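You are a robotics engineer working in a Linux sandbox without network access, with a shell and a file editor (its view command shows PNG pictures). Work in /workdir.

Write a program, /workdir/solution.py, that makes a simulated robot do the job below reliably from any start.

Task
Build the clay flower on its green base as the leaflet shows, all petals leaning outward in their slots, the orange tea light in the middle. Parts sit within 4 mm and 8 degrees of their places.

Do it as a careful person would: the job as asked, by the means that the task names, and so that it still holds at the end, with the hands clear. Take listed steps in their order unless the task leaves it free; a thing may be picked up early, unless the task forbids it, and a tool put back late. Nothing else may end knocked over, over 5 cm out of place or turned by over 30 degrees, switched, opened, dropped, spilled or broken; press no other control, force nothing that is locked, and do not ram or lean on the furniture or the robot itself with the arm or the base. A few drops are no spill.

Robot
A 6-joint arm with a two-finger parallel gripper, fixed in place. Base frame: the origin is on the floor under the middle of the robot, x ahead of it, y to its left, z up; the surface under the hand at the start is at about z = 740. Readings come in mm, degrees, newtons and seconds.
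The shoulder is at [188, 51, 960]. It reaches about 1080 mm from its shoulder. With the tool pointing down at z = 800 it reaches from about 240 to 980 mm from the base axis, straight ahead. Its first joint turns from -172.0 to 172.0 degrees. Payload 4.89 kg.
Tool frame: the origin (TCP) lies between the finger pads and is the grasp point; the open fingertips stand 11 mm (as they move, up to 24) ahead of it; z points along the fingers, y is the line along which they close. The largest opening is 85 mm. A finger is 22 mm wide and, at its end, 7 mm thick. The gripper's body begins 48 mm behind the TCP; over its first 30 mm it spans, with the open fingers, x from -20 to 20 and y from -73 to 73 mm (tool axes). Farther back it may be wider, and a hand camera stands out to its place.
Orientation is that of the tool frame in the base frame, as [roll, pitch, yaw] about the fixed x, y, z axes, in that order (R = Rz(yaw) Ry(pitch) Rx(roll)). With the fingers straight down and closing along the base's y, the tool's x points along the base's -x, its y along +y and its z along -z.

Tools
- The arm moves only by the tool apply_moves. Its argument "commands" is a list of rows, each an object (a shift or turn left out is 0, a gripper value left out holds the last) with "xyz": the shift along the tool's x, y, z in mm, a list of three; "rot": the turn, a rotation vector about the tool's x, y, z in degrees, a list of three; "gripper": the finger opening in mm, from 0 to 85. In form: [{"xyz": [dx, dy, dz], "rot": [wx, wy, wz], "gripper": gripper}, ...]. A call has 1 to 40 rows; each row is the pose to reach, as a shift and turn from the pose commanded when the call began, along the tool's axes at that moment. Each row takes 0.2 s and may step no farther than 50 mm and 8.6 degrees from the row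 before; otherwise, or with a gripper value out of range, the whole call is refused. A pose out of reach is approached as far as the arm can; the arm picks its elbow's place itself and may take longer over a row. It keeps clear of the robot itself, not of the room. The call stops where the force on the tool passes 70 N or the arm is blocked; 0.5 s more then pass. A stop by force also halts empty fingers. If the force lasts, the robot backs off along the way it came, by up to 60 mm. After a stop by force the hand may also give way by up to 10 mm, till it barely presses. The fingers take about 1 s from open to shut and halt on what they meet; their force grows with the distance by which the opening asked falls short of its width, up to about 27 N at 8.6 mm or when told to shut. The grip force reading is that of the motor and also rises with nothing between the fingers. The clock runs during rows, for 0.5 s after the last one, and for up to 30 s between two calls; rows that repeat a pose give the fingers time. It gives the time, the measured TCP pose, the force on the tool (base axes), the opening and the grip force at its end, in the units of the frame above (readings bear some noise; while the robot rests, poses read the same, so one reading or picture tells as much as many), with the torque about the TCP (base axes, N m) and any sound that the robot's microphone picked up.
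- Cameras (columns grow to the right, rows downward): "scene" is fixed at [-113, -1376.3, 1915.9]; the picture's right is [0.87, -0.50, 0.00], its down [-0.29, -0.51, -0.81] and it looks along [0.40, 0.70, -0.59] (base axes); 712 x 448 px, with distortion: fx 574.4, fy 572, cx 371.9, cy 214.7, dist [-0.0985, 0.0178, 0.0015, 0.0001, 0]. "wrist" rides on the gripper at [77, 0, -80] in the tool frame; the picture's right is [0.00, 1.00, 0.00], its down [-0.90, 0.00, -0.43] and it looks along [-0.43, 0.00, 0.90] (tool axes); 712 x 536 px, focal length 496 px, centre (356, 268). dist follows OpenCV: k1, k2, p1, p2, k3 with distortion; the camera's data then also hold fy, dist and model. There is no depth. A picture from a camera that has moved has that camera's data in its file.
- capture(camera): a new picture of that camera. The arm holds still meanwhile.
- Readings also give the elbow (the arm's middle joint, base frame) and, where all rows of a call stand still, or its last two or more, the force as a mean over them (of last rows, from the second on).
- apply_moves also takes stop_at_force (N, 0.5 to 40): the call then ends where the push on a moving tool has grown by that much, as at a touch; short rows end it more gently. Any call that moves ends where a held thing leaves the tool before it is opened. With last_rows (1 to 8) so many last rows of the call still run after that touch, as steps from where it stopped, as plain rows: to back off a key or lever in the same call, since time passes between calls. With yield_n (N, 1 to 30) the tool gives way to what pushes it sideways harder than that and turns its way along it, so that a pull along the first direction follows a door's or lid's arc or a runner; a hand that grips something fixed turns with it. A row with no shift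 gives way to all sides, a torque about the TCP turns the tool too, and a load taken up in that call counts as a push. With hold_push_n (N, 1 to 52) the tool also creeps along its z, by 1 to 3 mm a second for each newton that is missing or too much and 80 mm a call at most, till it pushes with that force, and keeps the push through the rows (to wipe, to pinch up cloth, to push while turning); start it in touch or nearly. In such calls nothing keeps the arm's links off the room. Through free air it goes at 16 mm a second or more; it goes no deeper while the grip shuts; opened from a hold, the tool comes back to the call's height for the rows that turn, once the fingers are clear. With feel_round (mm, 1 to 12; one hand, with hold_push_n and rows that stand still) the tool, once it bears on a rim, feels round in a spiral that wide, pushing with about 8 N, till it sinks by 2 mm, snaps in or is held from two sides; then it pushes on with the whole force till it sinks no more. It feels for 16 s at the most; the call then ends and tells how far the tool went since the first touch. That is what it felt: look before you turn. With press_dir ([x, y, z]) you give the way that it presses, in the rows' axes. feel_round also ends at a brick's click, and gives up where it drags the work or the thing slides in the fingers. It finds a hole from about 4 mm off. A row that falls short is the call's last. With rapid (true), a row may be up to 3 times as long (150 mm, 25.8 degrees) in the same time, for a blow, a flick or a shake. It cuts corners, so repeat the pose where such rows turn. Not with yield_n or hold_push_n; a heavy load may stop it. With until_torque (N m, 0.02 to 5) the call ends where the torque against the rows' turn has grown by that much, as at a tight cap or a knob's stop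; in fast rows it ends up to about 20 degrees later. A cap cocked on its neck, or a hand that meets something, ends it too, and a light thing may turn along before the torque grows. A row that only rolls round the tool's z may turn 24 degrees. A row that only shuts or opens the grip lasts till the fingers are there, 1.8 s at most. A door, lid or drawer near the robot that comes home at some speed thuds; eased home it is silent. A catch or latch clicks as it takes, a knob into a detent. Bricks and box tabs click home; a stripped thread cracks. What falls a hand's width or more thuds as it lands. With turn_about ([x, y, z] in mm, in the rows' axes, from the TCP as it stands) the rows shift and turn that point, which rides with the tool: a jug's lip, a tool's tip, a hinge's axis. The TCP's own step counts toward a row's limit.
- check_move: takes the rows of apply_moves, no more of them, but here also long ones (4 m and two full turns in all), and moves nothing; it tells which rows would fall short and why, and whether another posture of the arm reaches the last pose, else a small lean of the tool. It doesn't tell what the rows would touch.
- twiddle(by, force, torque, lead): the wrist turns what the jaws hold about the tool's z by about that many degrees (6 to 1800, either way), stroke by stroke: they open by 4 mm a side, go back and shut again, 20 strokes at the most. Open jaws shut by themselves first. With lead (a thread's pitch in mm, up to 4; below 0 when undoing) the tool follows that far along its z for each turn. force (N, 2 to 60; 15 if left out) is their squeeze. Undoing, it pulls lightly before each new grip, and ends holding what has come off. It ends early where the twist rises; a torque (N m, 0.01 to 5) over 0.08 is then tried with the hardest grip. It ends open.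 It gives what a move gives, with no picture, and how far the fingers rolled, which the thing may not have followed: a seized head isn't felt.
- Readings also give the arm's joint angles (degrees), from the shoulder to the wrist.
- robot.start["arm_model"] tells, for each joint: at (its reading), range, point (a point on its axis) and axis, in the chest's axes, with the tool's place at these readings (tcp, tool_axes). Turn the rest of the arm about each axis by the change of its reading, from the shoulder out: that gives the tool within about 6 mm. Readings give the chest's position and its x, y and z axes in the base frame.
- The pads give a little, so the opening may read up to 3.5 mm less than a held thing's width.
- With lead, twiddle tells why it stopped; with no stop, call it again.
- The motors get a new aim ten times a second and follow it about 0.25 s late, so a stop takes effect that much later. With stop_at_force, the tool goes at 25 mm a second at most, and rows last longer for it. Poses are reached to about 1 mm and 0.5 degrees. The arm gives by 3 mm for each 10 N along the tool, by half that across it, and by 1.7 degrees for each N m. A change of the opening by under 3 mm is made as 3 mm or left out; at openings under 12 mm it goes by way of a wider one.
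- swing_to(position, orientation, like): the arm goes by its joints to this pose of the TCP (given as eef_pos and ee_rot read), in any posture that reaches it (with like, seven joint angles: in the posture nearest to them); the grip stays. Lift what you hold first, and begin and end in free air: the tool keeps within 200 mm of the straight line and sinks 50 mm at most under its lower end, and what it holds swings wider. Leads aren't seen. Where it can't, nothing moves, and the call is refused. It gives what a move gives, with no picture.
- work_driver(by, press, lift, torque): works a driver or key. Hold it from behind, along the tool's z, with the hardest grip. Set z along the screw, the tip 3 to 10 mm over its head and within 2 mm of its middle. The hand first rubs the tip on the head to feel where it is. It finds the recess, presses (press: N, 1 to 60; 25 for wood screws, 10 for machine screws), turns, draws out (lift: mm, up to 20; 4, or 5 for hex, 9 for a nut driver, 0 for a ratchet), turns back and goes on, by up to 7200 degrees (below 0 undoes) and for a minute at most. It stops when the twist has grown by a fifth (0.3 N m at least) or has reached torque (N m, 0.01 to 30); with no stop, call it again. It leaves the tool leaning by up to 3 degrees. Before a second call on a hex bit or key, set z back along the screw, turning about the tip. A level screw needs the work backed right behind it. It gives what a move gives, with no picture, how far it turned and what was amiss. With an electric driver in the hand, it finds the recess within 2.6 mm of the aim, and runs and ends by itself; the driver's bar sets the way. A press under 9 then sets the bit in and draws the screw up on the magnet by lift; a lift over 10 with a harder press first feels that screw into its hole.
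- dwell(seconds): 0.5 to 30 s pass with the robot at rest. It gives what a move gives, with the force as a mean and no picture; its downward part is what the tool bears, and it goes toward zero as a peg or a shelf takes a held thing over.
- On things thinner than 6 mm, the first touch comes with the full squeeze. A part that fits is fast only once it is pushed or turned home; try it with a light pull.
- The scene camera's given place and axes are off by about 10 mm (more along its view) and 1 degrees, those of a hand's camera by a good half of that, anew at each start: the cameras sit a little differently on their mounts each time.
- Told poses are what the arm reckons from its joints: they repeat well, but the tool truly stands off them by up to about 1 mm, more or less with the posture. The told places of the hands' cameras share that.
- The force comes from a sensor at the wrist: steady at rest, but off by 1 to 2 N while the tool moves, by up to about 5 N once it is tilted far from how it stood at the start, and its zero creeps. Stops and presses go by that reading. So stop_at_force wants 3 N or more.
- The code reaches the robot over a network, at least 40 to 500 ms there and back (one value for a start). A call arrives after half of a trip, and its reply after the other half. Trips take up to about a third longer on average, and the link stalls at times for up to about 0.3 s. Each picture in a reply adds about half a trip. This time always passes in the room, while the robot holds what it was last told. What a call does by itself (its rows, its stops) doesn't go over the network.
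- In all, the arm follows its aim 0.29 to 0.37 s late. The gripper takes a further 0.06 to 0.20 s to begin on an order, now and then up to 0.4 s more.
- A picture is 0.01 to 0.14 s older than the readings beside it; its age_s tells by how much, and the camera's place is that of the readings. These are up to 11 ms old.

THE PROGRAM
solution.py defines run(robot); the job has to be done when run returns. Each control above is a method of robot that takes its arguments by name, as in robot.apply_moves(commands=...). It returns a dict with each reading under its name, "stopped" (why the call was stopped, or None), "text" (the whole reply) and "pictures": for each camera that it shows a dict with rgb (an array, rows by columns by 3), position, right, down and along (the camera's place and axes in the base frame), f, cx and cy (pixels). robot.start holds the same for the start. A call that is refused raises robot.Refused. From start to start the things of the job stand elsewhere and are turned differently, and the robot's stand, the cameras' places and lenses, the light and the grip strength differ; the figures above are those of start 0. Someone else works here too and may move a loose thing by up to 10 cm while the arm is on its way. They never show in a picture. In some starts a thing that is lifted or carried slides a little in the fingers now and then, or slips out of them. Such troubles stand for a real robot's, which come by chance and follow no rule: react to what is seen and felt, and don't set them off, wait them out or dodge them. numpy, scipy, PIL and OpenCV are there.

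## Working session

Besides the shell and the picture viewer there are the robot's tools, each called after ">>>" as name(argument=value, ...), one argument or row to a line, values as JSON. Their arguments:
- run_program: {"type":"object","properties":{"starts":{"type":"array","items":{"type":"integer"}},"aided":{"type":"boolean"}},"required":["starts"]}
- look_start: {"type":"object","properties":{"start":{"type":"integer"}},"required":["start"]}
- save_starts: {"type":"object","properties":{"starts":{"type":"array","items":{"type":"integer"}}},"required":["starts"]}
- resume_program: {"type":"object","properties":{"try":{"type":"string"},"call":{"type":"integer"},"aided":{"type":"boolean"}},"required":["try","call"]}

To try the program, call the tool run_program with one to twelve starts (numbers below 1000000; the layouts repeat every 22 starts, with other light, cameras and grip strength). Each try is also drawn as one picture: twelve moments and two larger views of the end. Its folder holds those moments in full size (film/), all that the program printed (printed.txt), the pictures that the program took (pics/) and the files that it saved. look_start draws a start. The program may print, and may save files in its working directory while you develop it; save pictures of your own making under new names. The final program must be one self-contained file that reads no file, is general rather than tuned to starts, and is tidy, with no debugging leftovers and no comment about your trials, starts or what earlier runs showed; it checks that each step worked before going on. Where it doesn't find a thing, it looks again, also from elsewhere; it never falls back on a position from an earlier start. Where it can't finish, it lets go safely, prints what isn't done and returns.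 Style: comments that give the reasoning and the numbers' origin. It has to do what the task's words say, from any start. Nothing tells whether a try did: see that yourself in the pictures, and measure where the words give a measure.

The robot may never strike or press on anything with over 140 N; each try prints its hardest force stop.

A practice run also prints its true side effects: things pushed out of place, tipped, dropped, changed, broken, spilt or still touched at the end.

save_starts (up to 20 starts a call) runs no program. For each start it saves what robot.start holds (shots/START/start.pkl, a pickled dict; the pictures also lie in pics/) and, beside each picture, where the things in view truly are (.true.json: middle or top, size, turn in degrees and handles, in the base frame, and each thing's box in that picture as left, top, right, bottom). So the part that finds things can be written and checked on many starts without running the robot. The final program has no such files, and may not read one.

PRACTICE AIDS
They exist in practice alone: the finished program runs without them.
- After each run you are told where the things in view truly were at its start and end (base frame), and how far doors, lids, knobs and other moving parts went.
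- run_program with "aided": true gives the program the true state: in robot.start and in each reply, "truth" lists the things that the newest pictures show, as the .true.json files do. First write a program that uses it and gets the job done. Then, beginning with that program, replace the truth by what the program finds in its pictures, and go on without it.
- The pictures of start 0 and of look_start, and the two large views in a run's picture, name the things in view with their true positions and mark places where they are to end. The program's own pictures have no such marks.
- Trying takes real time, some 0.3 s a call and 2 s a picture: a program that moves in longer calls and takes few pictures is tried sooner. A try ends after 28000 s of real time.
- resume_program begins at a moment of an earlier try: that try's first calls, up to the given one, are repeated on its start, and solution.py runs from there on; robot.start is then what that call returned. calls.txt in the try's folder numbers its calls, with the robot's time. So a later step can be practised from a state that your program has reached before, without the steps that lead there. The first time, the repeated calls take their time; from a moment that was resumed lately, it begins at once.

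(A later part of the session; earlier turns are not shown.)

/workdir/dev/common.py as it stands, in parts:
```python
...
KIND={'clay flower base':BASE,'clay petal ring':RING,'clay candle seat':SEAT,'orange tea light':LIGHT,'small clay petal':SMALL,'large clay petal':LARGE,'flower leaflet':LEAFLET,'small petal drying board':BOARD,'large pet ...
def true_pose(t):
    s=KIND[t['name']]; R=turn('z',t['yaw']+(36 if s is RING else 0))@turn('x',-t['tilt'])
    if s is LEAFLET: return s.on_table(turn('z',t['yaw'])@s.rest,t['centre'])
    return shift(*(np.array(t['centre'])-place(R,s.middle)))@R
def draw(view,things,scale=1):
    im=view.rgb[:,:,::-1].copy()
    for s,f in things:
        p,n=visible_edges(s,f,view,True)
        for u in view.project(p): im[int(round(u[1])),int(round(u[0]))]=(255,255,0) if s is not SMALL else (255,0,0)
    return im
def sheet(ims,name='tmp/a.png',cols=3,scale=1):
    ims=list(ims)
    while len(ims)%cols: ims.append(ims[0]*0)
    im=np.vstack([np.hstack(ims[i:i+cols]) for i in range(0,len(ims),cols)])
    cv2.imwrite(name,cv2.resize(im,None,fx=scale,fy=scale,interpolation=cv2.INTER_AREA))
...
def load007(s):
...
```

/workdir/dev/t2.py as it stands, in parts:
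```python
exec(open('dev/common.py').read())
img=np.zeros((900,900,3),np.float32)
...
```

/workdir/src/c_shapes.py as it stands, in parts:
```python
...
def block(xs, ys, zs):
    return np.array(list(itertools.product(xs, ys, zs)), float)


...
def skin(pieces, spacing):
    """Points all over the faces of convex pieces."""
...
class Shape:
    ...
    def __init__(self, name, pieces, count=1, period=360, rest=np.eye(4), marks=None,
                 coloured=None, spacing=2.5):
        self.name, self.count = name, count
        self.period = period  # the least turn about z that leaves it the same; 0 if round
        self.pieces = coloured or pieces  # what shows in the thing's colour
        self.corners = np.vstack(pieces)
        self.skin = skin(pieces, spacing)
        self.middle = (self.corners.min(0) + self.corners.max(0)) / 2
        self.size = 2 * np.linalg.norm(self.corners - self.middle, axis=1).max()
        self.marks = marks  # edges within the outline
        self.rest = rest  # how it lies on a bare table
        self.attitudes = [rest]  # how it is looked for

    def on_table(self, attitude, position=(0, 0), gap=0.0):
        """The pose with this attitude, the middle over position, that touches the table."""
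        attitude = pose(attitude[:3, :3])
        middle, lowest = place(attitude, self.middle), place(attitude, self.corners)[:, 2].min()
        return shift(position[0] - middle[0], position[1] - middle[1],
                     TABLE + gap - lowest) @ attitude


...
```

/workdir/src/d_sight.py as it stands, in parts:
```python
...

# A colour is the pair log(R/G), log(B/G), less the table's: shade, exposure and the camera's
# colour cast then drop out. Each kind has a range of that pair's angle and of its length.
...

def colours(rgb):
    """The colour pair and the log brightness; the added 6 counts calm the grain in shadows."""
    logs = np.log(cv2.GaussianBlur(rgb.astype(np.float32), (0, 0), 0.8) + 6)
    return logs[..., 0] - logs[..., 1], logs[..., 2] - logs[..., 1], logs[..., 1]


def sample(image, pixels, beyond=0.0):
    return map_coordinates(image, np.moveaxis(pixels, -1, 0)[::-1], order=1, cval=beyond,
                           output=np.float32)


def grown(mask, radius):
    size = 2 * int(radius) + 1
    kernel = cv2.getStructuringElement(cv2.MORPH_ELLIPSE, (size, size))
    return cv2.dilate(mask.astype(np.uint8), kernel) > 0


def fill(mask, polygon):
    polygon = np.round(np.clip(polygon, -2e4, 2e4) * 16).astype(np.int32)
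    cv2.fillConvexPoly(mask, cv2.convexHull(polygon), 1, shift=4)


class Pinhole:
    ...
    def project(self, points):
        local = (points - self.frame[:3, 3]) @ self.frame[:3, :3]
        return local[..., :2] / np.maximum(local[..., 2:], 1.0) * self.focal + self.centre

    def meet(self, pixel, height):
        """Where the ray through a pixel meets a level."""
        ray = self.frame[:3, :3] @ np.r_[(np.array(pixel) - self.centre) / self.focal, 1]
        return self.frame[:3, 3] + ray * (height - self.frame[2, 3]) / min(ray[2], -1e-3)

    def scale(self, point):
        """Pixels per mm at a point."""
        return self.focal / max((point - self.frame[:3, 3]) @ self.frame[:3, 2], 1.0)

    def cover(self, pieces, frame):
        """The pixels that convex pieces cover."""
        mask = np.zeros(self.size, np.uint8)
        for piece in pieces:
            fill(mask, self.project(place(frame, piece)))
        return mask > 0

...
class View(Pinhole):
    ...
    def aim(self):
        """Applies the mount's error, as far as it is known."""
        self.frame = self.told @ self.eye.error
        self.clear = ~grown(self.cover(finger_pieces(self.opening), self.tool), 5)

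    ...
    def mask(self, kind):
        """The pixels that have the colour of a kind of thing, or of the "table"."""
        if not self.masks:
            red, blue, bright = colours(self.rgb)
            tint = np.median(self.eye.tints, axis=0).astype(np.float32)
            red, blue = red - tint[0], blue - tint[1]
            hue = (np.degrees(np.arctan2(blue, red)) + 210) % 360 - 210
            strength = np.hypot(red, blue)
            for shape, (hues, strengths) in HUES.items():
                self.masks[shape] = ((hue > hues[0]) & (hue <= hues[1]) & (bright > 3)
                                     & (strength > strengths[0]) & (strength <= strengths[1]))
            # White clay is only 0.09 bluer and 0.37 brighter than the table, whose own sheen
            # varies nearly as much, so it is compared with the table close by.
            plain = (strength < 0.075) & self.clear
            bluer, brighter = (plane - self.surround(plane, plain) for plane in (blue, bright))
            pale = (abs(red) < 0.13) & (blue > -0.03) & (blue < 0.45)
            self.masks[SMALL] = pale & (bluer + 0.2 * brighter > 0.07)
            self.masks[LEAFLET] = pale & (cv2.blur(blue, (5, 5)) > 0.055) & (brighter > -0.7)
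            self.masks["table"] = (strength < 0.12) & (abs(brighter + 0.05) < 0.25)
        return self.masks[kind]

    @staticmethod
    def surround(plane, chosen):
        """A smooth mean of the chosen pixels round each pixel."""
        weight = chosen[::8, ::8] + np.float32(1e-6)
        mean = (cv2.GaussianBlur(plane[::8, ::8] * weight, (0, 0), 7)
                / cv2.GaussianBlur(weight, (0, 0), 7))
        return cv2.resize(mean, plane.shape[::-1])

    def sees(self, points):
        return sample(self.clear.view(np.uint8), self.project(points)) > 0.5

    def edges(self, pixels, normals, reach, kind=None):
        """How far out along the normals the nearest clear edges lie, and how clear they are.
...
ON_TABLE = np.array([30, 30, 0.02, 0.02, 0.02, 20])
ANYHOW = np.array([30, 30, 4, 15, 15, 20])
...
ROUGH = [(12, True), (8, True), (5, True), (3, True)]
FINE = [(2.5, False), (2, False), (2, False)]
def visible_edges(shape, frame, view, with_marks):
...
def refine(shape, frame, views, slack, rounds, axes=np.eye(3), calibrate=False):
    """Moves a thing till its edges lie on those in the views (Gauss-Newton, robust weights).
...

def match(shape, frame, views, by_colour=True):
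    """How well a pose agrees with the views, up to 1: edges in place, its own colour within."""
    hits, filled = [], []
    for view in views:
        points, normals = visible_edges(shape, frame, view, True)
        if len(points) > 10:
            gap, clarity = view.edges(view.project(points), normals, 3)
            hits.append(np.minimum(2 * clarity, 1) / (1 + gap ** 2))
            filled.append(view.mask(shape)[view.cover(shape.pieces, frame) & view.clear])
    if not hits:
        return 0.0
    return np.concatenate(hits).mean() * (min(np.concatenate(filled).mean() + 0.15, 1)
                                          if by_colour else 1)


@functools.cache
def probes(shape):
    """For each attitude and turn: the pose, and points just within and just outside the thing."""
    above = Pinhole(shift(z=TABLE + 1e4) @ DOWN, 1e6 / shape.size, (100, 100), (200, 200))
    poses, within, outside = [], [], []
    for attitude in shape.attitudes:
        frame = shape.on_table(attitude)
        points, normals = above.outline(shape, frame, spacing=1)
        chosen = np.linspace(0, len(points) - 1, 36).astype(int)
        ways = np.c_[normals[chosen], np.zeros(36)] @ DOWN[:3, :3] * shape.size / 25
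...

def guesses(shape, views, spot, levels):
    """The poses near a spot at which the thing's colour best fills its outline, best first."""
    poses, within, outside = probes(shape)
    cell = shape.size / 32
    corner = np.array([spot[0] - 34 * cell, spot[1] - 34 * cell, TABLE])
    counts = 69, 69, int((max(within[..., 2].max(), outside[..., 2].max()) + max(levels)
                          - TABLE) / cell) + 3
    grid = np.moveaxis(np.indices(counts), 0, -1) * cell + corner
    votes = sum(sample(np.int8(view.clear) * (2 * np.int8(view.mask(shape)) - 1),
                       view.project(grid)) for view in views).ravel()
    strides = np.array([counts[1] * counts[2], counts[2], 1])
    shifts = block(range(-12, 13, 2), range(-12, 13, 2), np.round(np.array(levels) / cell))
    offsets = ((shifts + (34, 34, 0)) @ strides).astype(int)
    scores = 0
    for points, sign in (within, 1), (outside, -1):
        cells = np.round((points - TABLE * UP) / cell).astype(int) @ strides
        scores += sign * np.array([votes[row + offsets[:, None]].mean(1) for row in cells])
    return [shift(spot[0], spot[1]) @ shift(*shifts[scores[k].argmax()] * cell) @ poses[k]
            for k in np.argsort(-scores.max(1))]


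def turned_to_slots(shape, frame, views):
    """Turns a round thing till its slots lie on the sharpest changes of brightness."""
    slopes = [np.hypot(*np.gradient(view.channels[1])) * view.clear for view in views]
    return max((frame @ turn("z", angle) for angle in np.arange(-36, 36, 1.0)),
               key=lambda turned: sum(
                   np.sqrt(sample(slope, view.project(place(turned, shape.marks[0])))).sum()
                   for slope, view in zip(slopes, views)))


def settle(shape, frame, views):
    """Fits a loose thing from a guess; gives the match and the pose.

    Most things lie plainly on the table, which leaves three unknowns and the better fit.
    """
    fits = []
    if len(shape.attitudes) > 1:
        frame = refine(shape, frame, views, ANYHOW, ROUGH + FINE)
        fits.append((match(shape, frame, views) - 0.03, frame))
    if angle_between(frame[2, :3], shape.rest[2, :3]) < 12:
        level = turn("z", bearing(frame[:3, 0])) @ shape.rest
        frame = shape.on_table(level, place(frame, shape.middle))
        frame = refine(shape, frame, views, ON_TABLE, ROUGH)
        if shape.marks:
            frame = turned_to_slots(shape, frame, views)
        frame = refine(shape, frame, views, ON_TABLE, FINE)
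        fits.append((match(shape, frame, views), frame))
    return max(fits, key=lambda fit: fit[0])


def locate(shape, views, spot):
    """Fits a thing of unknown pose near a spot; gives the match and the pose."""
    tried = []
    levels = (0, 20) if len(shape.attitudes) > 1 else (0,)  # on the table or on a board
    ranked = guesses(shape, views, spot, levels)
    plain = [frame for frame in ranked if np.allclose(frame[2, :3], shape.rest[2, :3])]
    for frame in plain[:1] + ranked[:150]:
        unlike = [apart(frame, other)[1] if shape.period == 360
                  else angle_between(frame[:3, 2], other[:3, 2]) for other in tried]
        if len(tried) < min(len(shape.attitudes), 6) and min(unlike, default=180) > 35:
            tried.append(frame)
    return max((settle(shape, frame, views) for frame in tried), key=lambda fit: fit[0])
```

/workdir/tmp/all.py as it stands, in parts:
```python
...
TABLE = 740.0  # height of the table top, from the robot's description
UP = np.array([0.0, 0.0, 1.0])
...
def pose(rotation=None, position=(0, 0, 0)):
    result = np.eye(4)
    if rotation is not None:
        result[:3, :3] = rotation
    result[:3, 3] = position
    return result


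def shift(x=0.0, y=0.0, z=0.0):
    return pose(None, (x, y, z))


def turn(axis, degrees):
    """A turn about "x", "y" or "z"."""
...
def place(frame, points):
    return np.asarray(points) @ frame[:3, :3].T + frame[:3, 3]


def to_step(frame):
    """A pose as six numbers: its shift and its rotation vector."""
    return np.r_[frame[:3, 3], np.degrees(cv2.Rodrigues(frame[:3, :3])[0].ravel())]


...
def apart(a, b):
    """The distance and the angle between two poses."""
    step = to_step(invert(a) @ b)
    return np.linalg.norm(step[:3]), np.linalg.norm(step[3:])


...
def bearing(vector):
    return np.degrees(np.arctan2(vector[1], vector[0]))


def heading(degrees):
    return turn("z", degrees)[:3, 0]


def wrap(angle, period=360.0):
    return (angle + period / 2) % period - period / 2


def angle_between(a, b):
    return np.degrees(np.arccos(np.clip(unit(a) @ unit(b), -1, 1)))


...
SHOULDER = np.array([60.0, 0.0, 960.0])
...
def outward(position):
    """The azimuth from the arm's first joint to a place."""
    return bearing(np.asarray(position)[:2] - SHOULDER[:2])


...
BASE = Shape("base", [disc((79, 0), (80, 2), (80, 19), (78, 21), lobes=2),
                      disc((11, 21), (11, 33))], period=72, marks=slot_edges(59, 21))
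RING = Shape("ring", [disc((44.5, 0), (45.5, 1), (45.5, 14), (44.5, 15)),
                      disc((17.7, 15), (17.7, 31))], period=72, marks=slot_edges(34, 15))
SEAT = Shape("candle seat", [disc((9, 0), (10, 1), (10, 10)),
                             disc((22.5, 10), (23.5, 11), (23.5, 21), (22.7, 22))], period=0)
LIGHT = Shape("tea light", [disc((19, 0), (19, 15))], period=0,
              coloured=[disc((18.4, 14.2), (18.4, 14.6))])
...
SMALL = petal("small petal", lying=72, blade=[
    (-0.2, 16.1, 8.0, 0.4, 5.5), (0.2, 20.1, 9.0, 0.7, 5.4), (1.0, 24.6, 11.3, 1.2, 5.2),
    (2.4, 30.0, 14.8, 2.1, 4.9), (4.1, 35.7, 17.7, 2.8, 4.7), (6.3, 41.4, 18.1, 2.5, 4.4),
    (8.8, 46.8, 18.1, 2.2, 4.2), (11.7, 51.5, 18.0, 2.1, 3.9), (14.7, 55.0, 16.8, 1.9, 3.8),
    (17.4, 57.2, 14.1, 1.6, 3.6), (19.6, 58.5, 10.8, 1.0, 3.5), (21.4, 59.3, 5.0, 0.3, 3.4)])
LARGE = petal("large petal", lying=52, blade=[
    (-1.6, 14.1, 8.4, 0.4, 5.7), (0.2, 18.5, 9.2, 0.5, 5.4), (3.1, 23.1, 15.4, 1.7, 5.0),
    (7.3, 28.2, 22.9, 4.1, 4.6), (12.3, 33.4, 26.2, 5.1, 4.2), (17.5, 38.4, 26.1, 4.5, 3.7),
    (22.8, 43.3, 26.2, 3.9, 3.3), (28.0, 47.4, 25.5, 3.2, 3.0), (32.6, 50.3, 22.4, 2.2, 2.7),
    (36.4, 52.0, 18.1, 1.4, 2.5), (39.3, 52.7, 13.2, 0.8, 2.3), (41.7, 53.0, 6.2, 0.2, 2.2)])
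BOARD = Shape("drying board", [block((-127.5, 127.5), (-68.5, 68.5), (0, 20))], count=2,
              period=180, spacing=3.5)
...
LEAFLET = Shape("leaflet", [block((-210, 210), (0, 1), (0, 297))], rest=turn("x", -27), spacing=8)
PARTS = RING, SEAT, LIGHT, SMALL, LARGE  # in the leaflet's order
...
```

View /workdir/tmp/a.png

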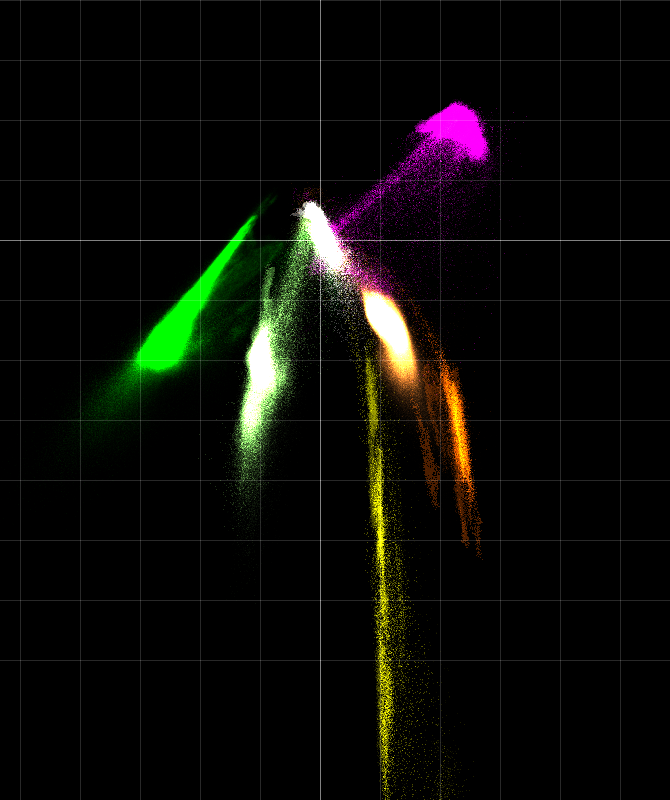

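```bash
cd /workdir && python - <<'EOF'
s=open('src/d_sight.py').read()
a=s.index("# A colour is the pair"); b=s.index("def sample(")
s=s[:a]+'''def colours(rgb):
    """log(R/G), log(B/G) and log(G); the added 6 counts calm the grain in shadows."""
    logs = np.log(cv2.GaussianBlur(rgb.astype(np.float32), (0, 0), 0.8) + 6)
    return logs[..., 0] - logs[..., 1], logs[..., 2] - logs[..., 1], logs[..., 1]


'''+s[b:]
a=s.index('''        """The pixels that have the colour of a kind'''); b=s.index("    @staticmethod\n    def surround")
s=s[:a]+'''        """The pixels that have the colour of a kind of thing, or of the "table".

        Colours are taken relative to the table's, so that shade, exposure and the camera's
        colour cast drop out. The bounds lie between the spreads measured for the kinds.
        """
        if not self.masks:
            red, blue, bright = colours(self.rgb)
            tint = np.median(self.eye.tints, axis=0).astype(np.float32)
            red, blue = red - tint[0], blue - tint[1]
            strength = np.hypot(red, blue)
            # White clay is only 0.09 bluer and 0.37 brighter than the table, whose own sheen
            # varies nearly as much, so it is compared with the table close by.
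            plain = (strength < 0.075) & (bright > np.median(bright) - 0.9) & self.clear
            bluer, brighter = (plane - self.surround(plane, plain) for plane in (blue, bright))
            pale = (abs(red) < 0.13) & (blue > -0.05) & (blue < 0.45)
            deep_green = red < 0.2 * blue - 0.22
            self.masks = {
                BASE: deep_green,
                RING: ~deep_green & (red < -0.08) & (blue < -0.06),
                SEAT: (red > 0.06) & (red < 0.2 - 0.12 * blue) & (blue < -0.4),
                LIGHT: (red > 0.35) & (blue < -0.36),
                SMALL: pale & (bluer + 0.2 * brighter > 0.07),
                LARGE: (red > 0.2) & (blue > 0.1),
                BOARD: (red > 0.11) & (red < 0.42) & (blue < -0.1) & (blue > -0.7),
                LEAFLET: pale & (cv2.blur(blue, (5, 5)) > 0.055) & (brighter > -0.7),
                "table": (strength < 0.12) & (abs(brighter + 0.05) < 0.25)}
        return self.masks[kind]

'''+s[b:]
s=s.replace('''    """The poses near a spot at which the thing's colour best fills its outline, best first."""''','''    """The poses near a spot at which the thing's colour best fills its outline, best first.

    Each view votes on a grid of places, +1 where it shows the colour and -1 where it doesn't.
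    """''')
open('src/d_sight.py','w').write(s)
EOF
cat > src/e_world.py <<'EOF'


# ---------------------------------------------------------------- what is known of the table

FOUND = 0.5  # right fits match with 0.6 to 0.9, fits to something else with 0.4 at the most


class Thing:
    def __init__(self, shape, frame):
        self.shape, self.frame = shape, frame
        self.seat = None  # once built in: its pose on the base

    @property
    def middle(self):
        return place(self.frame, self.shape.middle)

    def shown_by(self, views):
        points = place(self.frame, self.shape.skin[::40])
        share = 0.6 if self.shape.size < 100 else 0.15
        return [view for view in views if view.sees(points).mean() > share]


class World:
    def __init__(self):
        self.things = []
        self.clutter = []  # for each unknown thing, points on its top

    def every(self, shape):
        return [thing for thing in self.things if thing.shape is shape]

    def loose(self, shape):
        return [thing for thing in self.every(shape) if thing.seat is None]

    def move(self, thing, frame):
        """Sets a thing's pose; the base takes along what is built onto it."""
        thing.frame = frame
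        if thing.shape is BASE:
            for part in self.things:
                if part.seat is not None:
                    part.frame = frame @ part.seat

    def explained(self, view, margin):
        """The pixels within a margin (mm) of the known things."""
        mask = np.zeros(view.size, bool)
        for thing in self.things:
            if view.sees(place(thing.frame, thing.shape.skin[::10])).any():
                mask |= view.cover(thing.shape.pieces, thing.frame)
        return grown(mask, margin * view.scale(view.meet(view.centre, TABLE)))

    def update(self, views, kinds):
        """Fits the loose things in view anew, forgets those that are gone, adds new ones."""
        for view in views:
            for leaflet in self.every(LEAFLET):  # its drawings have the parts' colours
                view.clear &= ~grown(view.cover(LEAFLET.pieces, leaflet.frame), 4)
        for shape in kinds:
            for thing in self.loose(shape):
                showing = thing.shown_by(views)
                if not showing:
                    continue
                score, frame = settle(shape, thing.frame, showing)
                if score > FOUND:
                    self.move(thing, frame)
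                elif shape.size < 100:
                    self.things.remove(thing)
            self.discover(shape, views)

    def discover(self, shape, views):
        """Fits a shape to each patch of its colour that no known thing accounts for."""
        tried = []
        for spot in self.patches(shape, views):
            near = [np.linalg.norm((thing.middle - spot)[:2]) for thing in self.every(shape)]
            if min(near + [np.linalg.norm(spot - other) for other in tried],
                   default=np.inf) < shape.size / 4:
                continue
            tried.append(spot)
            showing = Thing(shape, shape.on_table(shape.rest, spot)).shown_by(views)
            score, frame = locate(shape, showing, spot) if showing else (0, None)
            if score > FOUND:
                self.add(Thing(shape, frame))

    def patches(self, shape, views):
        """The middles of fat patches of a shape's colour, the fattest first."""
        width = np.ptp(shape.corners[:, :2], axis=0).min() if shape.period != 360 else np.ptp(
            shape.corners[:, 0])
        spots = []
        for view in views:
            mask = view.mask(shape) & view.clear
            for thing in self.every(shape):
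                mask = mask & ~view.cover(shape.pieces, thing.frame)
            mask = cv2.morphologyEx(mask.view(np.uint8), cv2.MORPH_CLOSE, np.ones((3, 3)))
            depth = cv2.distanceTransform(np.pad(mask, 1), cv2.DIST_L2, 3)[1:-1, 1:-1]
            for _ in range(8):
                _, peak, _, pixel = cv2.minMaxLoc(depth)
                spot = view.meet(pixel, TABLE + 12)
                fatness = 2 * peak / view.scale(spot) / width
                if 0.17 < fatness < 1.5 and 200 < np.linalg.norm((spot - SHOULDER)[:2]) < 1200:
                    spots.append((fatness, spot))
                cv2.circle(depth, pixel, int(peak * 1.8) + 1, 0, -1)
        return [spot for _, spot in sorted(spots, key=lambda pair: -pair[0])]

    def add(self, new):
        """A thing that is one too many of its kind has been moved: the stalest one was it."""
        kin = self.loose(new.shape)
        if any(np.linalg.norm(thing.middle - new.middle) < new.shape.size / 5
               for thing in self.every(new.shape)):
            return
        self.clutter = [points for points in self.clutter
                        if np.linalg.norm((points - new.middle)[:, :2], axis=1).min() > 10]
        if len(self.every(new.shape)) < new.shape.count or new.shape in PARTS:
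            self.things.append(new)
        elif kin:
            self.move(min(kin, key=lambda thing: np.linalg.norm(thing.middle - new.middle)),
                      new.frame)

    def find_leaflet(self, views, base):
        """The leaflet stands behind the base, as seen from the robot."""
        spots = [base + 230 * heading(outward(base) + side) for side in (0, -45, 45)]
        fits = [locate(LEAFLET, views, spot) for spot in spots]
        score, frame = max(fits, key=lambda fit: fit[0])
        if score > 0.2:  # half of it is drawings, which count against the match
            self.things.append(Thing(LEAFLET, frame))

    def find_clutter(self, views):
        """Bounds other things, such as pots, by how high their outlines let them rise."""
        patches, filled = [], []
        for view in views:
            odd = ~view.mask("table") & ~self.explained(view, 10) & view.clear
            odd = grown(~grown(~odd, 3), 8)  # without specks and lines, and joined up
            mask = np.zeros(view.size, np.uint8)
            for contour in cv2.findContours(odd.view(np.uint8), cv2.RETR_EXTERNAL,
                                            cv2.CHAIN_APPROX_SIMPLE)[0]:
                pixels = contour[:, 0]
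                # What runs out of the picture is floor or wall; what is small is shadow.
                whole = pixels.min() > 0 and np.all(pixels.max(0) + 1 < view.size[::-1])
                if whole and cv2.contourArea(contour) > 1500:
                    fill(mask, pixels)
                    patches.append([view.meet(pixel, TABLE) for pixel in pixels])
            filled.append(mask | ~view.mask("table") | ~view.clear)
        for corners in patches:
            low, high = np.min(corners, axis=0), np.max(corners, axis=0)
            xs, ys = (np.arange(low[k], min(high[k], low[k] + 300), 4) for k in (0, 1))
            columns = block(xs, ys, TABLE + np.arange(5, 150, 10)).reshape(-1, 15, 3)
            solid = np.all([sample(mask, view.project(columns), beyond=1) > 0.5
                            for mask, view in zip(filled, views)], axis=0)
            heights = 10 * np.cumprod(solid, axis=1).sum(1)
            if heights.max() > 20:
                self.clutter.append((columns[:, 0] + np.outer(heights, UP))[heights > 0])
EOF
cat > dev/t3.py <<'EOF'
exec(open('dev/common.py').read())
starts=[int(a) for a in sys.argv[1:]] or [0,3,7,10,12,13,16,19,21]
ims=[]
_loc=locate
def locate(shape,views,spot):
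    t=time.time(); r=_loc(shape,views,spot)
    if r[0]<.6: print('      loc',shape.name,spot,len(views),round(r[0],2),round(time.time()-t,1))
    return r
def report(w,truth,views):
    for t in truth:
        k=KIND[t['name']]; f=true_pose(t); c=place(f,k.middle)
        th=min(w.every(k),key=lambda x:np.linalg.norm(x.middle-c),default=None)
        if th is None or np.linalg.norm(th.middle-c)>40: print('   MISSING',t); continue
        ang=angle_between(th.frame[:3,2],f[:3,2]); yaw=wrap(bearing(th.frame[:3,0])-bearing(f[:3,0]),k.period or 1e-9)
        sv=th.shown_by(views)
        if sv and (np.linalg.norm(th.middle-c)>2.6 or ang>3 or abs(yaw)>3 or match(k,th.frame,sv)<.6): print('   ',k.name,th.middle-c,'ang %.1f yaw %.1f'%(ang,yaw),'tilt',t['tilt'],'match %.2f'%match(k,th.frame,sv),len(sv))
for s in starts:
    eye,V,sv,truth,L=load007(s); t0=time.time(); w=World()
    w.discover(BASE,sv); base=w.every(BASE)[0]
    cv=[v for t,v in V if t=='calib']
    f=refine(BASE,base.frame,cv,ON_TABLE,[(20,True)]+ROUGH,calibrate=True); f=turned_to_slots(BASE,f,cv)
    f=refine(BASE,f,cv,ON_TABLE,FINE*2,calibrate=True); base.frame=f
    for t,v in V: v.aim()
    print(s,'calib',to_step(eye.error),'match %.2f'%match(BASE,f,cv),'t %.1f'%(time.time()-t0))
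    w.find_leaflet(sv,base.middle); print('   leaflet t %.1f'%(time.time()-t0))
    w.update(sv,(BOARD,)+PARTS); w.find_clutter(sv)
    print('  ',{k.name:len(w.every(k)) for k in set(KIND.values())},[(c.mean(0)[:2].round(),c[:,2].max()-740) for c in w.clutter],'t %.1f'%(time.time()-t0))
    report(w,truth,sv)
    ims+=[draw(v,[(t.shape,t.frame) for t in w.things]) for v in sv]
    pickle.dump(([(t.shape.name,t.frame) for t in w.things],w.clutter,eye.error),open(f'tmp/world{s}.pkl','wb'))
sheet(ims[:6])
EOF
time python dev/t3.py 0 10 16
```

```text
      loc base [1055.76  182.46  752.  ] 2 0.15 0.1
      loc base [1070.01   37.68  752.  ] 2 0.15 0.0
      loc base [ 959.61 -726.85  752.  ] 1 0.13 0.0
0 calib [ 0.33 -3.93 -2.38 -0.56  0.27 -0.27] match 0.86 t 0.8
      loc leaflet [ 905.12 -127.32  756.5 ] 6 0.38 0.1
      loc leaflet [ 814.28 -278.11  756.5 ] 6 0.23 0.1
      loc leaflet [862.74  43.53 756.5 ] 6 0.38 0.1
   leaflet t 1.2
      loc tea light [ 541.68 -846.46  752.  ] 1 0.47 0.1
      loc tea light [ 943.01 -460.89  752.  ] 2 0.39 0.1
      loc tea light [ 926.32 -467.57  752.  ] 2 0.41 0.1
      loc tea light [ 929.5  -526.45  752.  ] 2 0.19 0.1
      loc tea light [ 961.88 -463.45  752.  ] 2 0.5 0.1
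      loc tea light [ 921.79 -479.84  752.  ] 2 0.29 0.1
      loc tea light [ 699.3  -462.14  752.  ] 3 0.06 0.1
      loc small petal [ 993.73 -637.08  752.  ] 1 0.52 0.2
      loc small petal [ 788.43 -924.15  752.  ] 1 0.56 0.2
      loc large petal [ 545.84 -782.5   752.  ] 1 0.33 0.3
   {'base': 1, 'tea light': 1, 'ring': 1, 'leaflet': 1, 'small petal': 8, 'large petal': 5, 'drying board': 2, 'candle seat': 1} [(array([1030., -644.]), np.float64(105.0)), (array([1018., -751.]), np.float64(155.0)), (array([ 965., -539.]), np.float64(155.0)), (array([ 552., -795.]), np.float64(75.0)), (array([1377., -338.]), np.float64(35.0)), (array([974., 831.]), np.float64(155.0)), (array([1100.,  148.]), np.float64(155.0)), (array([781., 639.]), np.float64(35.0)), (array([885., 150.]), np.float64(155.0))] t 12.8
    candle seat [ 1.6  -2.81 -0.  ] ang 0.0 yaw 0.0 tilt 0 match 0.84 2
    large petal [-0.43 -0.53  0.5 ] ang 6.1 yaw 0.4 tilt 51 match 0.84 1
    large petal [ 1.05  0.36 -0.4 ] ang 5.8 yaw 0.1 tilt 51 match 0.78 2
      loc base [441.87 466.65 752.  ] 4 0.49 0.1
      loc base [472.58 511.   752.  ] 4 0.5 0.1
      loc base [1106.84  581.05  752.  ] 2 0.14 0.1
      loc base [510.08 459.42 752.  ] 4 0.51 0.1
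10 calib [ 0.48  5.28 -4.96 -0.61  0.23 -0.1 ] match 0.90 t 0.9
      loc leaflet [595.75 657.86 756.5 ] 6 0.18 0.1
      loc leaflet [679.31 502.93 756.5 ] 6 0.22 0.1
      loc leaflet [427.1  708.32 756.5 ] 6 0.11 0.1
   leaflet t 1.2
      loc drying board [665.81 669.05 752.  ] 2 0.59 0.0
      loc drying board [679.04 808.74 752.  ] 1 0.56 0.0
      loc ring [1044.78  527.72  752.  ] 1 0.56 0.0
      loc ring [1039.08  456.81  752.  ] 1 0.44 0.0
      loc ring [1100.84  573.53  752.  ] 2 0.29 0.0
      loc ring [1015.67  316.15  752.  ] 1 0.44 0.0
      loc ring [1027.63  209.78  752.  ] 1 0.26 0.0
      loc ring [1046.86  360.02  752.  ] 1 0.36 0.0
      loc ring [1010.56  352.22  752.  ] 1 0.45 0.0
      loc ring [987.49 207.7  752.  ] 1 0.25 0.0
      loc tea light [1088.59  267.07  752.  ] 1 0.52 0.1
      loc tea light [177.99 682.76 752.  ] 3 0.14 0.2
      loc tea light [871.7 248.6 752. ] 1 0.38 0.1
      loc tea light [179.67 703.46 752.  ] 3 0.14 0.2
      loc tea light [180.85 720.59 752.  ] 3 0.14 0.2
      loc tea light [896.39 371.75 752.  ] 1 0.39 0.1
      loc tea light [184.12 784.48 752.  ] 3 0.31 0.1
      loc tea light [181.31 732.66 752.  ] 3 0.16 0.1
      loc tea light [918.63  37.14 752.  ] 1 0.35 0.1
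      loc tea light [183.68 750.1  752.  ] 3 0.15 0.1
      loc tea light [185.87 802.84 752.  ] 2 0.32 0.1
      loc small petal [924.74 320.92 752.  ] 1 0.49 0.3
      loc small petal [-160.05  463.05  752.  ] 1 0.3 0.3
      loc small petal [-110.27  490.81  752.  ] 1 0.43 0.3
      loc small petal [136.7  653.45 752.  ] 3 0.29 0.5
      loc small petal [923.27 207.13 752.  ] 1 0.54 0.3
      loc small petal [134.4  330.99 752.  ] 2 0.29 0.4
      loc small petal [ 87.5 655.1 752. ] 2 0.3 0.4
      loc small petal [ 25.99 294.55 752.  ] 1 0.51 0.3
      loc small petal [-91.98 674.28 752.  ] 1 0.37 0.3
      loc small petal [-243.85  705.26  752.  ] 1 0.52 0.3
      loc small petal [-122.97  675.22  752.  ] 1 0.37 0.3
      loc small petal [ 55.57 814.98 752.  ] 2 0.25 0.3
      loc small petal [ 22.55 814.79 752.  ] 2 0.23 0.4
      loc small petal [ -2.25 814.67 752.  ] 2 0.24 0.4
      loc small petal [ 52.21 651.25 752.  ] 2 0.24 0.4
      loc small petal [  4.3 433.8 752. ] 2 0.27 0.4
      loc large petal [907.05 478.25 752.  ] 1 0.4 0.3
      loc large petal [912.12 253.   752.  ] 1 0.24 0.3
      loc large petal [883.8  289.82 752.  ] 1 0.3 0.3
      loc large petal [882.9  211.13 752.  ] 1 0.41 0.3
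      loc large petal [956.28 470.29 752.  ] 1 0.28 0.3
      loc large petal [900.25 522.27 752.  ] 1 0.56 0.3
      loc large petal [907.52 412.77 752.  ] 1 0.27 0.3
   {'base': 1, 'tea light': 3, 'ring': 2, 'leaflet': 1, 'small petal': 15, 'large petal': 6, 'drying board': 2, 'candle seat': 4} [(array([799., -15.]), np.float64(95.0))] t 20.4
    base [-1.49  3.52  0.5 ] ang 0.0 yaw -0.1 tilt 0 match 0.68 4
    large petal [-1.49 -0.52  1.08] ang 0.7 yaw 4.2 tilt 34 match 0.87 1
    large petal [-0.99 -0.62  0.11] ang 3.7 yaw -0.7 tilt 34 match 0.88 3
    large petal [-17.26 -12.94  21.24] ang 8.2 yaw -1.4 tilt 51 match 0.76 1
   MISSING {'name': 'small clay petal', 'centre': [797.0, -15.0, 744.0], 'size': [36.0, 26.0, 61.0], 'yaw': -37.0, 'tilt': 72, 'foot_top_z': [722.0, 766.0]}
   MISSING {'name': 'flower leaflet', 'centre': [917.0, 393.0, 873.0], 'size': [420.0, 193.0, 265.0], 'yaw': -91.0, 'tilt': 0, 'foot_top_z': [740.0, 1005.0]}
    drying board [ 1.08  1.5  -0.  ] ang 0.0 yaw -0.2 tilt 0 match 0.59 2
      loc base [344.52 581.98 752.  ] 4 0.54 0.1
16 calib [-5.59 -3.34 -4.89  0.16  0.23  0.54] match 0.84 t 0.5
      loc leaflet [445.54 784.49 756.5 ] 6 0.47 0.1
      loc leaflet [561.79 652.3  756.5 ] 6 0.47 0.1
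      loc leaflet [269.87 795.77 756.5 ] 6 0.12 0.1
   leaflet t 0.8
      loc drying board [302.65 771.73 752.  ] 4 0.56 0.1
      loc drying board [197.88 854.38 752.  ] 4 0.56 0.1
      loc drying board [776.03 404.02 752.  ] 3 0.49 0.0
      loc drying board [240.3  923.84 752.  ] 2 0.59 0.0
      loc small petal [ 42.57 341.47 752.  ] 2 0.21 0.4
      loc small petal [-244.25  251.62  752.  ] 1 0.38 0.2
      loc small petal [ 95.58 296.42 752.  ] 2 0.22 0.3
      loc small petal [1077.95  460.76  752.  ] 1 0.47 0.2
      loc small petal [-281.77  241.13  752.  ] 1 0.42 0.3
      loc small petal [120.   277.23 752.  ] 2 0.22 0.4
      loc small petal [1072.23  492.1   752.  ] 1 0.43 0.3
      loc small petal [-212.17  496.44  752.  ] 1 0.47 0.3
      loc small petal [-229.05  479.55  752.  ] 1 0.51 0.3
      loc small petal [790.58 735.66 752.  ] 1 0.42 0.3
      loc small petal [-236.    599.75  752.  ] 1 0.55 0.3
      loc small petal [-218.43  619.54  752.  ] 2 0.26 0.4
      loc large petal [868.36  43.38 752.  ] 1 0.45 0.3
   {'base': 1, 'tea light': 1, 'ring': 1, 'leaflet': 1, 'small petal': 7, 'large petal': 6, 'drying board': 2, 'candle seat': 1} [(array([1111.,  459.]), np.float64(155.0)), (array([986., 519.]), np.float64(155.0)), (array([-289.,  899.]), np.float64(155.0))] t 15.5
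    base [1.1  0.07 0.5 ] ang 0.0 yaw -0.3 tilt 0 match 0.57 4
    tea light [ 0.48 -0.21 -0.  ] ang 4.8 yaw 0.0 tilt 0 match 0.84 2
    large petal [ 0.4  -0.42  0.3 ] ang 3.2 yaw 0.3 tilt 51 match 0.65 3
    large petal [ 0.55  0.76 -0.59] ang 11.1 yaw 0.7 tilt 54 match 0.82 1
    small petal [-0.37 -0.55  1.63] ang 3.4 yaw -1.6 tilt 47 match 0.81 2
    drying board [ 1.89  0.39 -0.  ] ang 0.0 yaw -0.4 tilt 0 match 0.56 4
real	0m51.157s
user	0m49.766s
sys	0m0.451s
```

```bash
cd /workdir && python - <<'EOF'
s=open('src/d_sight.py').read()
a=s.index("def match("); b=s.index("@functools.cache")
s=s[:a]+'''def match(shape, frame, views, by_colour=True):
    """How well a pose agrees with the views, from 0 to 1.

    It is the share of the outline that lies on edges. By colour, the thing's colour must also
    end at the outline and fill it.
    """
    hits, filled = [], []
    for view in views:
        points, normals = visible_edges(shape, frame, view, not by_colour)
        if len(points) > 10:
            gap, clarity = view.edges(view.project(points), normals, 3)
            hit = np.minimum(2 * clarity, 1) / (1 + (gap / 1.5) ** 2)
            if by_colour:
                gap, clarity = view.edges(view.project(points), normals, 4, shape)
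                hit *= np.minimum(1.5 * clarity, 1) / (1 + (gap / 3) ** 2)
                filled.append(view.mask(shape)[view.cover(shape.pieces, frame) & view.clear])
            hits.append(hit)
    if not hits:
        return 0.0
    return np.concatenate(hits).mean() * (min(np.concatenate(filled).mean() + 0.15, 1)
                                          if by_colour else 1)


'''+s[b:]
a=s.index("def guesses("); b=s.index("def turned_to_slots")
s=s[:a]+'''def guesses(shape, views, spot, level):
    """Scored poses near a spot at which the thing's colour fills its outline and ends there.

    Each view votes on a grid of places, +1 where it shows the colour and -1 where it doesn't.
    """
    poses, within, outside = probes(shape)
    cell = shape.size / 32
    counts = 69, 69, int((max(within[..., 2].max(), outside[..., 2].max()) - TABLE) / cell) + 2
    corner = np.array([spot[0] - 34 * cell, spot[1] - 34 * cell, TABLE + level])
    grid = np.moveaxis(np.indices(counts), 0, -1) * cell + corner
    votes = sum(sample(np.int8(view.clear) * (2 * np.int8(view.mask(shape)) - 1),
                       view.project(grid)) for view in views).ravel() / len(views)
    strides = np.array([counts[1] * counts[2], counts[2], 1])
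    shifts = block(range(-12, 13, 2), range(-12, 13, 2), (0,))
    offsets = ((shifts + (34, 34, 0)) @ strides).astype(int)
    scores = 0
    for points, sign in (within, 0.5), (outside, -0.5):
        cells = np.round((points - TABLE * UP) / cell).astype(int) @ strides
        scores += sign * np.array([votes[row + offsets[:, None]].mean(1) for row in cells])
    return [(row.max(), shift(*spot[:2], level) @ shift(*shifts[row.argmax()] * cell) @ frame)
            for row, frame in zip(scores, poses)]


'''+s[b:]
a=s.index("def settle(")
s=s[:a]+'''def settle(shape, frame, views):
    """Fits a loose thing from a guess; gives the match and the pose.

    Most things lie plainly on the table, so any other pose has to match clearly better.
    """
    fits = []
    if len(shape.attitudes) > 1:
        frame = refine(shape, frame, views, ANYHOW, ROUGH + FINE)
        afloat = abs(place(frame, shape.corners)[:, 2].min() - TABLE) > 4
        fits.append((match(shape, frame, views) - 0.04 - 0.05 * afloat, frame))
    if angle_between(frame[2, :3], shape.rest[2, :3]) < 15:
        level = turn("z", bearing(frame[:3, 0])) @ shape.rest
        frame = shape.on_table(level, place(frame, shape.middle))
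        frame = refine(shape, frame, views, ON_TABLE, ROUGH)
        if shape.marks:
            frame = turned_to_slots(shape, frame, views)
        frame = refine(shape, frame, views, ON_TABLE, FINE)
        fits.append((match(shape, frame, views), frame))
    return max(fits, key=lambda fit: fit[0])


def locate(shape, views, spot):
    """Fits a thing of unknown pose near a spot; gives the match and the pose."""
    scored = guesses(shape, views, spot, 0)
    plain = [guess for guess in scored if np.allclose(guess[1][2, :3], shape.rest[2, :3])]
    tried = [max(plain, key=lambda guess: guess[0])[1]]
    if len(shape.attitudes) > 1:
        scored += guesses(shape, views, spot, 20)  # on top of a board or of the base
        scored.sort(key=lambda guess: -guess[0])
        for score, frame in scored[:150]:
            unlike = [apart(frame, other)[1] if shape.period
                      else angle_between(frame[:3, 2], other[:3, 2]) for other in tried]
            if len(tried) < 6 and score > 0.55 and min(unlike) > 25:
                tried.append(frame)
    return max((settle(shape, frame, views) for frame in tried), key=lambda fit: fit[0])
'''
open('src/d_sight.py','w').write(s)
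s=open('src/c_shapes.py').read()
s=s.replace("""        self.middle = (self.corners.min(0) + self.corners.max(0)) / 2
""","""        self.middle = (self.corners.min(0) + self.corners.max(0)) / 2
        if period < 360:
            self.middle[:2] = 0
""")
open('src/c_shapes.py','w').write(s)
s=open('src/e_world.py').read()
s=s.replace("for side in (0, -45, 45)]","for side in range(-90, 91, 45)]").replace("if score > 0.2:","if score > 0.1:")
open('src/e_world.py','w').write(s)
s=open('dev/t3.py').read()
s=s.replace("    if r[0]<.6: print('      loc',shape.name,spot,len(views),round(r[0],2),round(time.time()-t,1))\n","""    c=place(r[1],shape.middle); d=min([np.linalg.norm(place(true_pose(t),shape.middle)-c) for t in truth if KIND[t['name']] is shape],default=99)
    SC.setdefault((shape.name,d<12),[]).append(round(float(r[0]),2))
""").replace("ims=[]\n","ims=[]; SC={}\n")
s+="for k in sorted(SC): print(k,len(SC[k]),sorted(SC[k],reverse=not k[1])[:12])\n"
s=s.replace("[(c.mean(0)[:2].round(),c[:,2].max()-740) for c in w.clutter]","[(*c.mean(0)[:2].astype(int).tolist(),int(c[:,2].max()-740)) for c in w.clutter]").replace("{k.name:len(w.every(k)) for k in set(KIND.values())}","[len(w.every(k)) for k in (BASE,)+PARTS+(BOARD,LEAFLET)]")
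open('dev/t3.py','w').write(s)
EOF
time python dev/t3.py
```

```text
0 calib [ 0.33 -3.93 -2.38 -0.56  0.27 -0.27] match 0.84 t 0.8
   leaflet t 1.4
   [1, 1, 1, 1, 6, 5, 2, 1] [(1024, -715, 155), (965, -540, 155), (552, -794, 75), (1377, -338, 35), (973, 831, 155), (1100, 148, 155), (780, 638, 35), (884, 149, 155)] t 13.0
    candle seat [ 1.6  -2.81 -0.  ] ang 0.0 yaw -0.0 tilt 0 match 0.84 2
    tea light [ 0.04 -0.62 -0.34] ang 3.7 yaw -0.0 tilt 0 match 0.68 3
    large petal [ 1.03 -0.26 -3.28] ang 2.8 yaw 0.8 tilt 36 match 0.80 2
3 calib [-2.54  3.93  1.56 -0.16 -0.58  0.24] match 0.86 t 0.6
   leaflet t 1.1
   [1, 1, 1, 2, 5, 4, 1, 1] [(1192, 403, 155), (1023, 477, 155), (990, 34, 75), (910, 6, 85)] t 13.4
    base [-1.12  0.66  0.49] ang 0.0 yaw -0.5 tilt 0 match 0.50 4
    ring [2.63 0.41 0.5 ] ang 0.0 yaw -1.4 tilt 0 match 0.76 2
    candle seat [2.87 1.15 0.  ] ang 0.0 yaw 0.0 tilt 0 match 0.50 3
    large petal [ 0.96 -2.32  1.07] ang 1.1 yaw 0.6 tilt 51 match 0.62 3
   MISSING {'name': 'large clay petal', 'centre': [358.0, 695.0, 753.0], 'size': [52.0, 47.0, 53.0], 'yaw': -84.0, 'tilt': 34, 'foot_top_z': [717.0, 789.0]}
    large petal [ 0.98 -0.81 -1.26] ang 3.7 yaw -4.1 tilt 37 match 0.66 1
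    small petal [ 2.58 -1.31  0.07] ang 0.9 yaw -1.0 tilt 72 match 0.77 2
    small petal [ 0.6  -2.95  1.13] ang 6.4 yaw -1.3 tilt 72 match 0.79 2
    small petal [ 0.97 -0.68  0.07] ang 0.8 yaw -0.9 tilt 72 match 0.59 3
   MISSING {'name': 'large petal drying board', 'centre': [351.0, 791.0, 750.0], 'size': [255.0, 137.0, 20.0], 'yaw': -38.0, 'tilt': 0, 'foot_top_z': [740.0, 760.0]}
    drying board [ 1.87  0.76 -0.  ] ang 0.0 yaw -0.4 tilt 0 match 0.51 4Traceback (most recent call last):
  File "/workdir/dev/t3.py", line 20, in <module>
    w.discover(BASE,sv); base=w.every(BASE)[0]
                              ~~~~~~~~~~~~~^^^
IndexError: list index out of range

real	0m28.586s
user	0m28.305s
sys	0m0.337s
```

```bash
cd /workdir && cat > dev/t4.py <<'EOF'
exec(open('dev/common.py').read())
for s in [0,3,7,16]:
    eye,V,sv,truth,L=load007(s)
    t=[t for t in truth if 'base' in t['name']][0]; f=true_pose(t)@shift(y=-1.7); f[2,3]=740
    cv=[v for t,v in V if t=='calib']
    f=refine(BASE,f,cv,ON_TABLE,[(20,True)]+ROUGH,calibrate=True); f=turned_to_slots(BASE,f,cv)
    f=refine(BASE,f,cv,ON_TABLE,FINE*2,calibrate=True)
    for t,v in V: v.aim()
    print(s,to_step(eye.error),f[:3,3])
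    for tag,v in V:
        out=[]
        for t in truth:
            k=KIND[t['name']]
            if k not in (BASE,RING,SEAT): continue
            th=Thing(k,f if k is BASE else k.on_table(true_pose(t),t['centre']))
            if th.shown_by([v]):
                g=refine(k,th.frame,[v],ON_TABLE,ROUGH+FINE); out.append((k.name[:4],(g-th.frame)[:2,3]))
        if out: print('  ',tag if isinstance(tag,str) else 'odd',v.frame[:3,3].round(),*out)
EOF
time python dev/t4.py
```

```text
0 [ 0.33 -3.92 -2.39 -0.55  0.27 -0.27] [679.21 -94.35 740.  ]
   survey [ 439.  -58. 1256.] ('base', array([ 0.63, -0.3 ])) ('cand', array([ 1.54, -2.97]))
   survey [ 350. -249. 1256.] ('base', array([0.63, 0.17])) ('cand', array([ 1.44, -2.51]))
   survey [ 648.  -90. 1210.] ('base', array([ 0.22, -0.59]))
   survey [ 412.  152. 1255.] ('base', array([ 2.32, -1.89]))
   calib [653. -90. 995.] ('base', array([ 0.07, -0.05]))
   calib [ 679. -150.  991.] ('base', array([-0.02,  0.  ]))
   calib [538. -72. 952.] ('base', array([-0.28,  0.13]))
   calib [695. -44. 991.] ('base', array([-0.  ,  0.02]))
   odd [597.  52. 983.] ('base', array([ 3.16, -5.03]))
   odd [482. 132. 923.] ('base', array([ 1.05, -1.1 ]))
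3 [-2.51  3.94  1.57 -0.15 -0.59  0.24] [480.88 581.66 740.  ]
   survey [ 293.  315. 1255.] ('base', array([ 2.92, -1.53])) ('ring', array([2.79, 0.84]))
   survey [ 425.  144. 1254.] ('base', array([4.27, 1.68])) ('cand', array([ 5.39, -2.11]))
   survey [ 621.  223. 1212.] ('cand', array([2.95, 1.28]))
   survey [ 417.  488. 1211.] ('base', array([-0.38,  0.24])) ('cand', array([-0.64, -2.61]))
   survey [  91.  391. 1254.] ('base', array([ 7.14, -3.05])) ('ring', array([ 2.3 , -1.18]))
   calib [474. 565. 992.] ('base', array([0.05, 0.15]))
   calib [524. 563. 991.] ('base', array([ 0.05, -0.04]))
   calib [406. 471. 954.] ('base', array([-0.27, -0.36]))
   calib [449. 613. 990.] ('base', array([-0.03, -0.05]))
   odd [361. 667. 980.] ('base', array([ 4.39, -2.5 ]))
   odd [240. 603. 926.] ('base', array([ 2.88, -4.04]))
   odd [461. 345. 971.] ('base', array([2.94, 4.26]))
   odd [324. 337. 917.] ('base', array([3.31, 5.56])) ('cand', array([ 5.15, -1.33]))
7 [ 1.75 -0.2  14.99 -0.2   0.02  0.42] [475.79 544.5  740.  ]
   survey [ 297.  312. 1240.] ('base', array([ 2.95, -0.19])) ('ring', array([ 0.86, -1.34])) ('cand', array([ 0.23, -2.75]))
   survey [ 426.  140. 1241.] ('base', array([1.65, 1.21])) ('ring', array([1.4 , 0.09])) ('cand', array([ 0.01, -1.34]))
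   survey [ 429.  485. 1198.] ('base', array([-0.49, -0.12]))
   survey [  96.  390. 1240.] ('base', array([ 6.77, -1.99])) ('ring', array([ 1.11, -1.91]))
   calib [465. 532. 979.] ('base', array([-0.08, -0.12]))
   calib [515. 523. 976.] ('base', array([-0.08,  0.09])) ('ring', array([-0.53,  1.38]))
   calib [399. 445. 942.] ('base', array([ 0.08, -0.04]))
   calib [447. 578. 976.] ('base', array([ 0.12, -0.01]))
16 [-5.64 -3.3  -4.88  0.17  0.24  0.54] [343.12 576.32 740.  ]
   survey [ 235.  342. 1259.] ('base', array([1.5 , 0.09])) ('ring', array([ 1.36, -1.12])) ('cand', array([ 1.06, -1.85]))
   survey [ 388.  198. 1258.] ('base', array([1.33, 1.9 ])) ('cand', array([ 1.02, -0.7 ]))
   survey [ 327.  531. 1215.] ('base', array([-0.1 ,  0.41])) ('ring', array([-0.44, -1.19]))
   survey [  26.  383. 1258.] ('base', array([ 3.27, -0.3 ]))
   calib [338. 552. 999.] ('base', array([0.01, 0.06]))
   calib [396. 569. 994.] ('base', array([-0.01,  0.  ]))
   calib [286. 447. 955.] ('base', array([-0.2 , -0.58])) ('ring', array([-0.57, -1.96]))
   calib [296. 606. 994.] ('base', array([ 0.01, -0.01]))
   odd [417. 691. 955.] ('ring', array([-1.02, -0.6 ]))
   odd [284. 693. 915.] ('ring', array([-1.91, -1.1 ]))
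real	0m4.151s
user	0m4.061s
sys	0m0.282s
```

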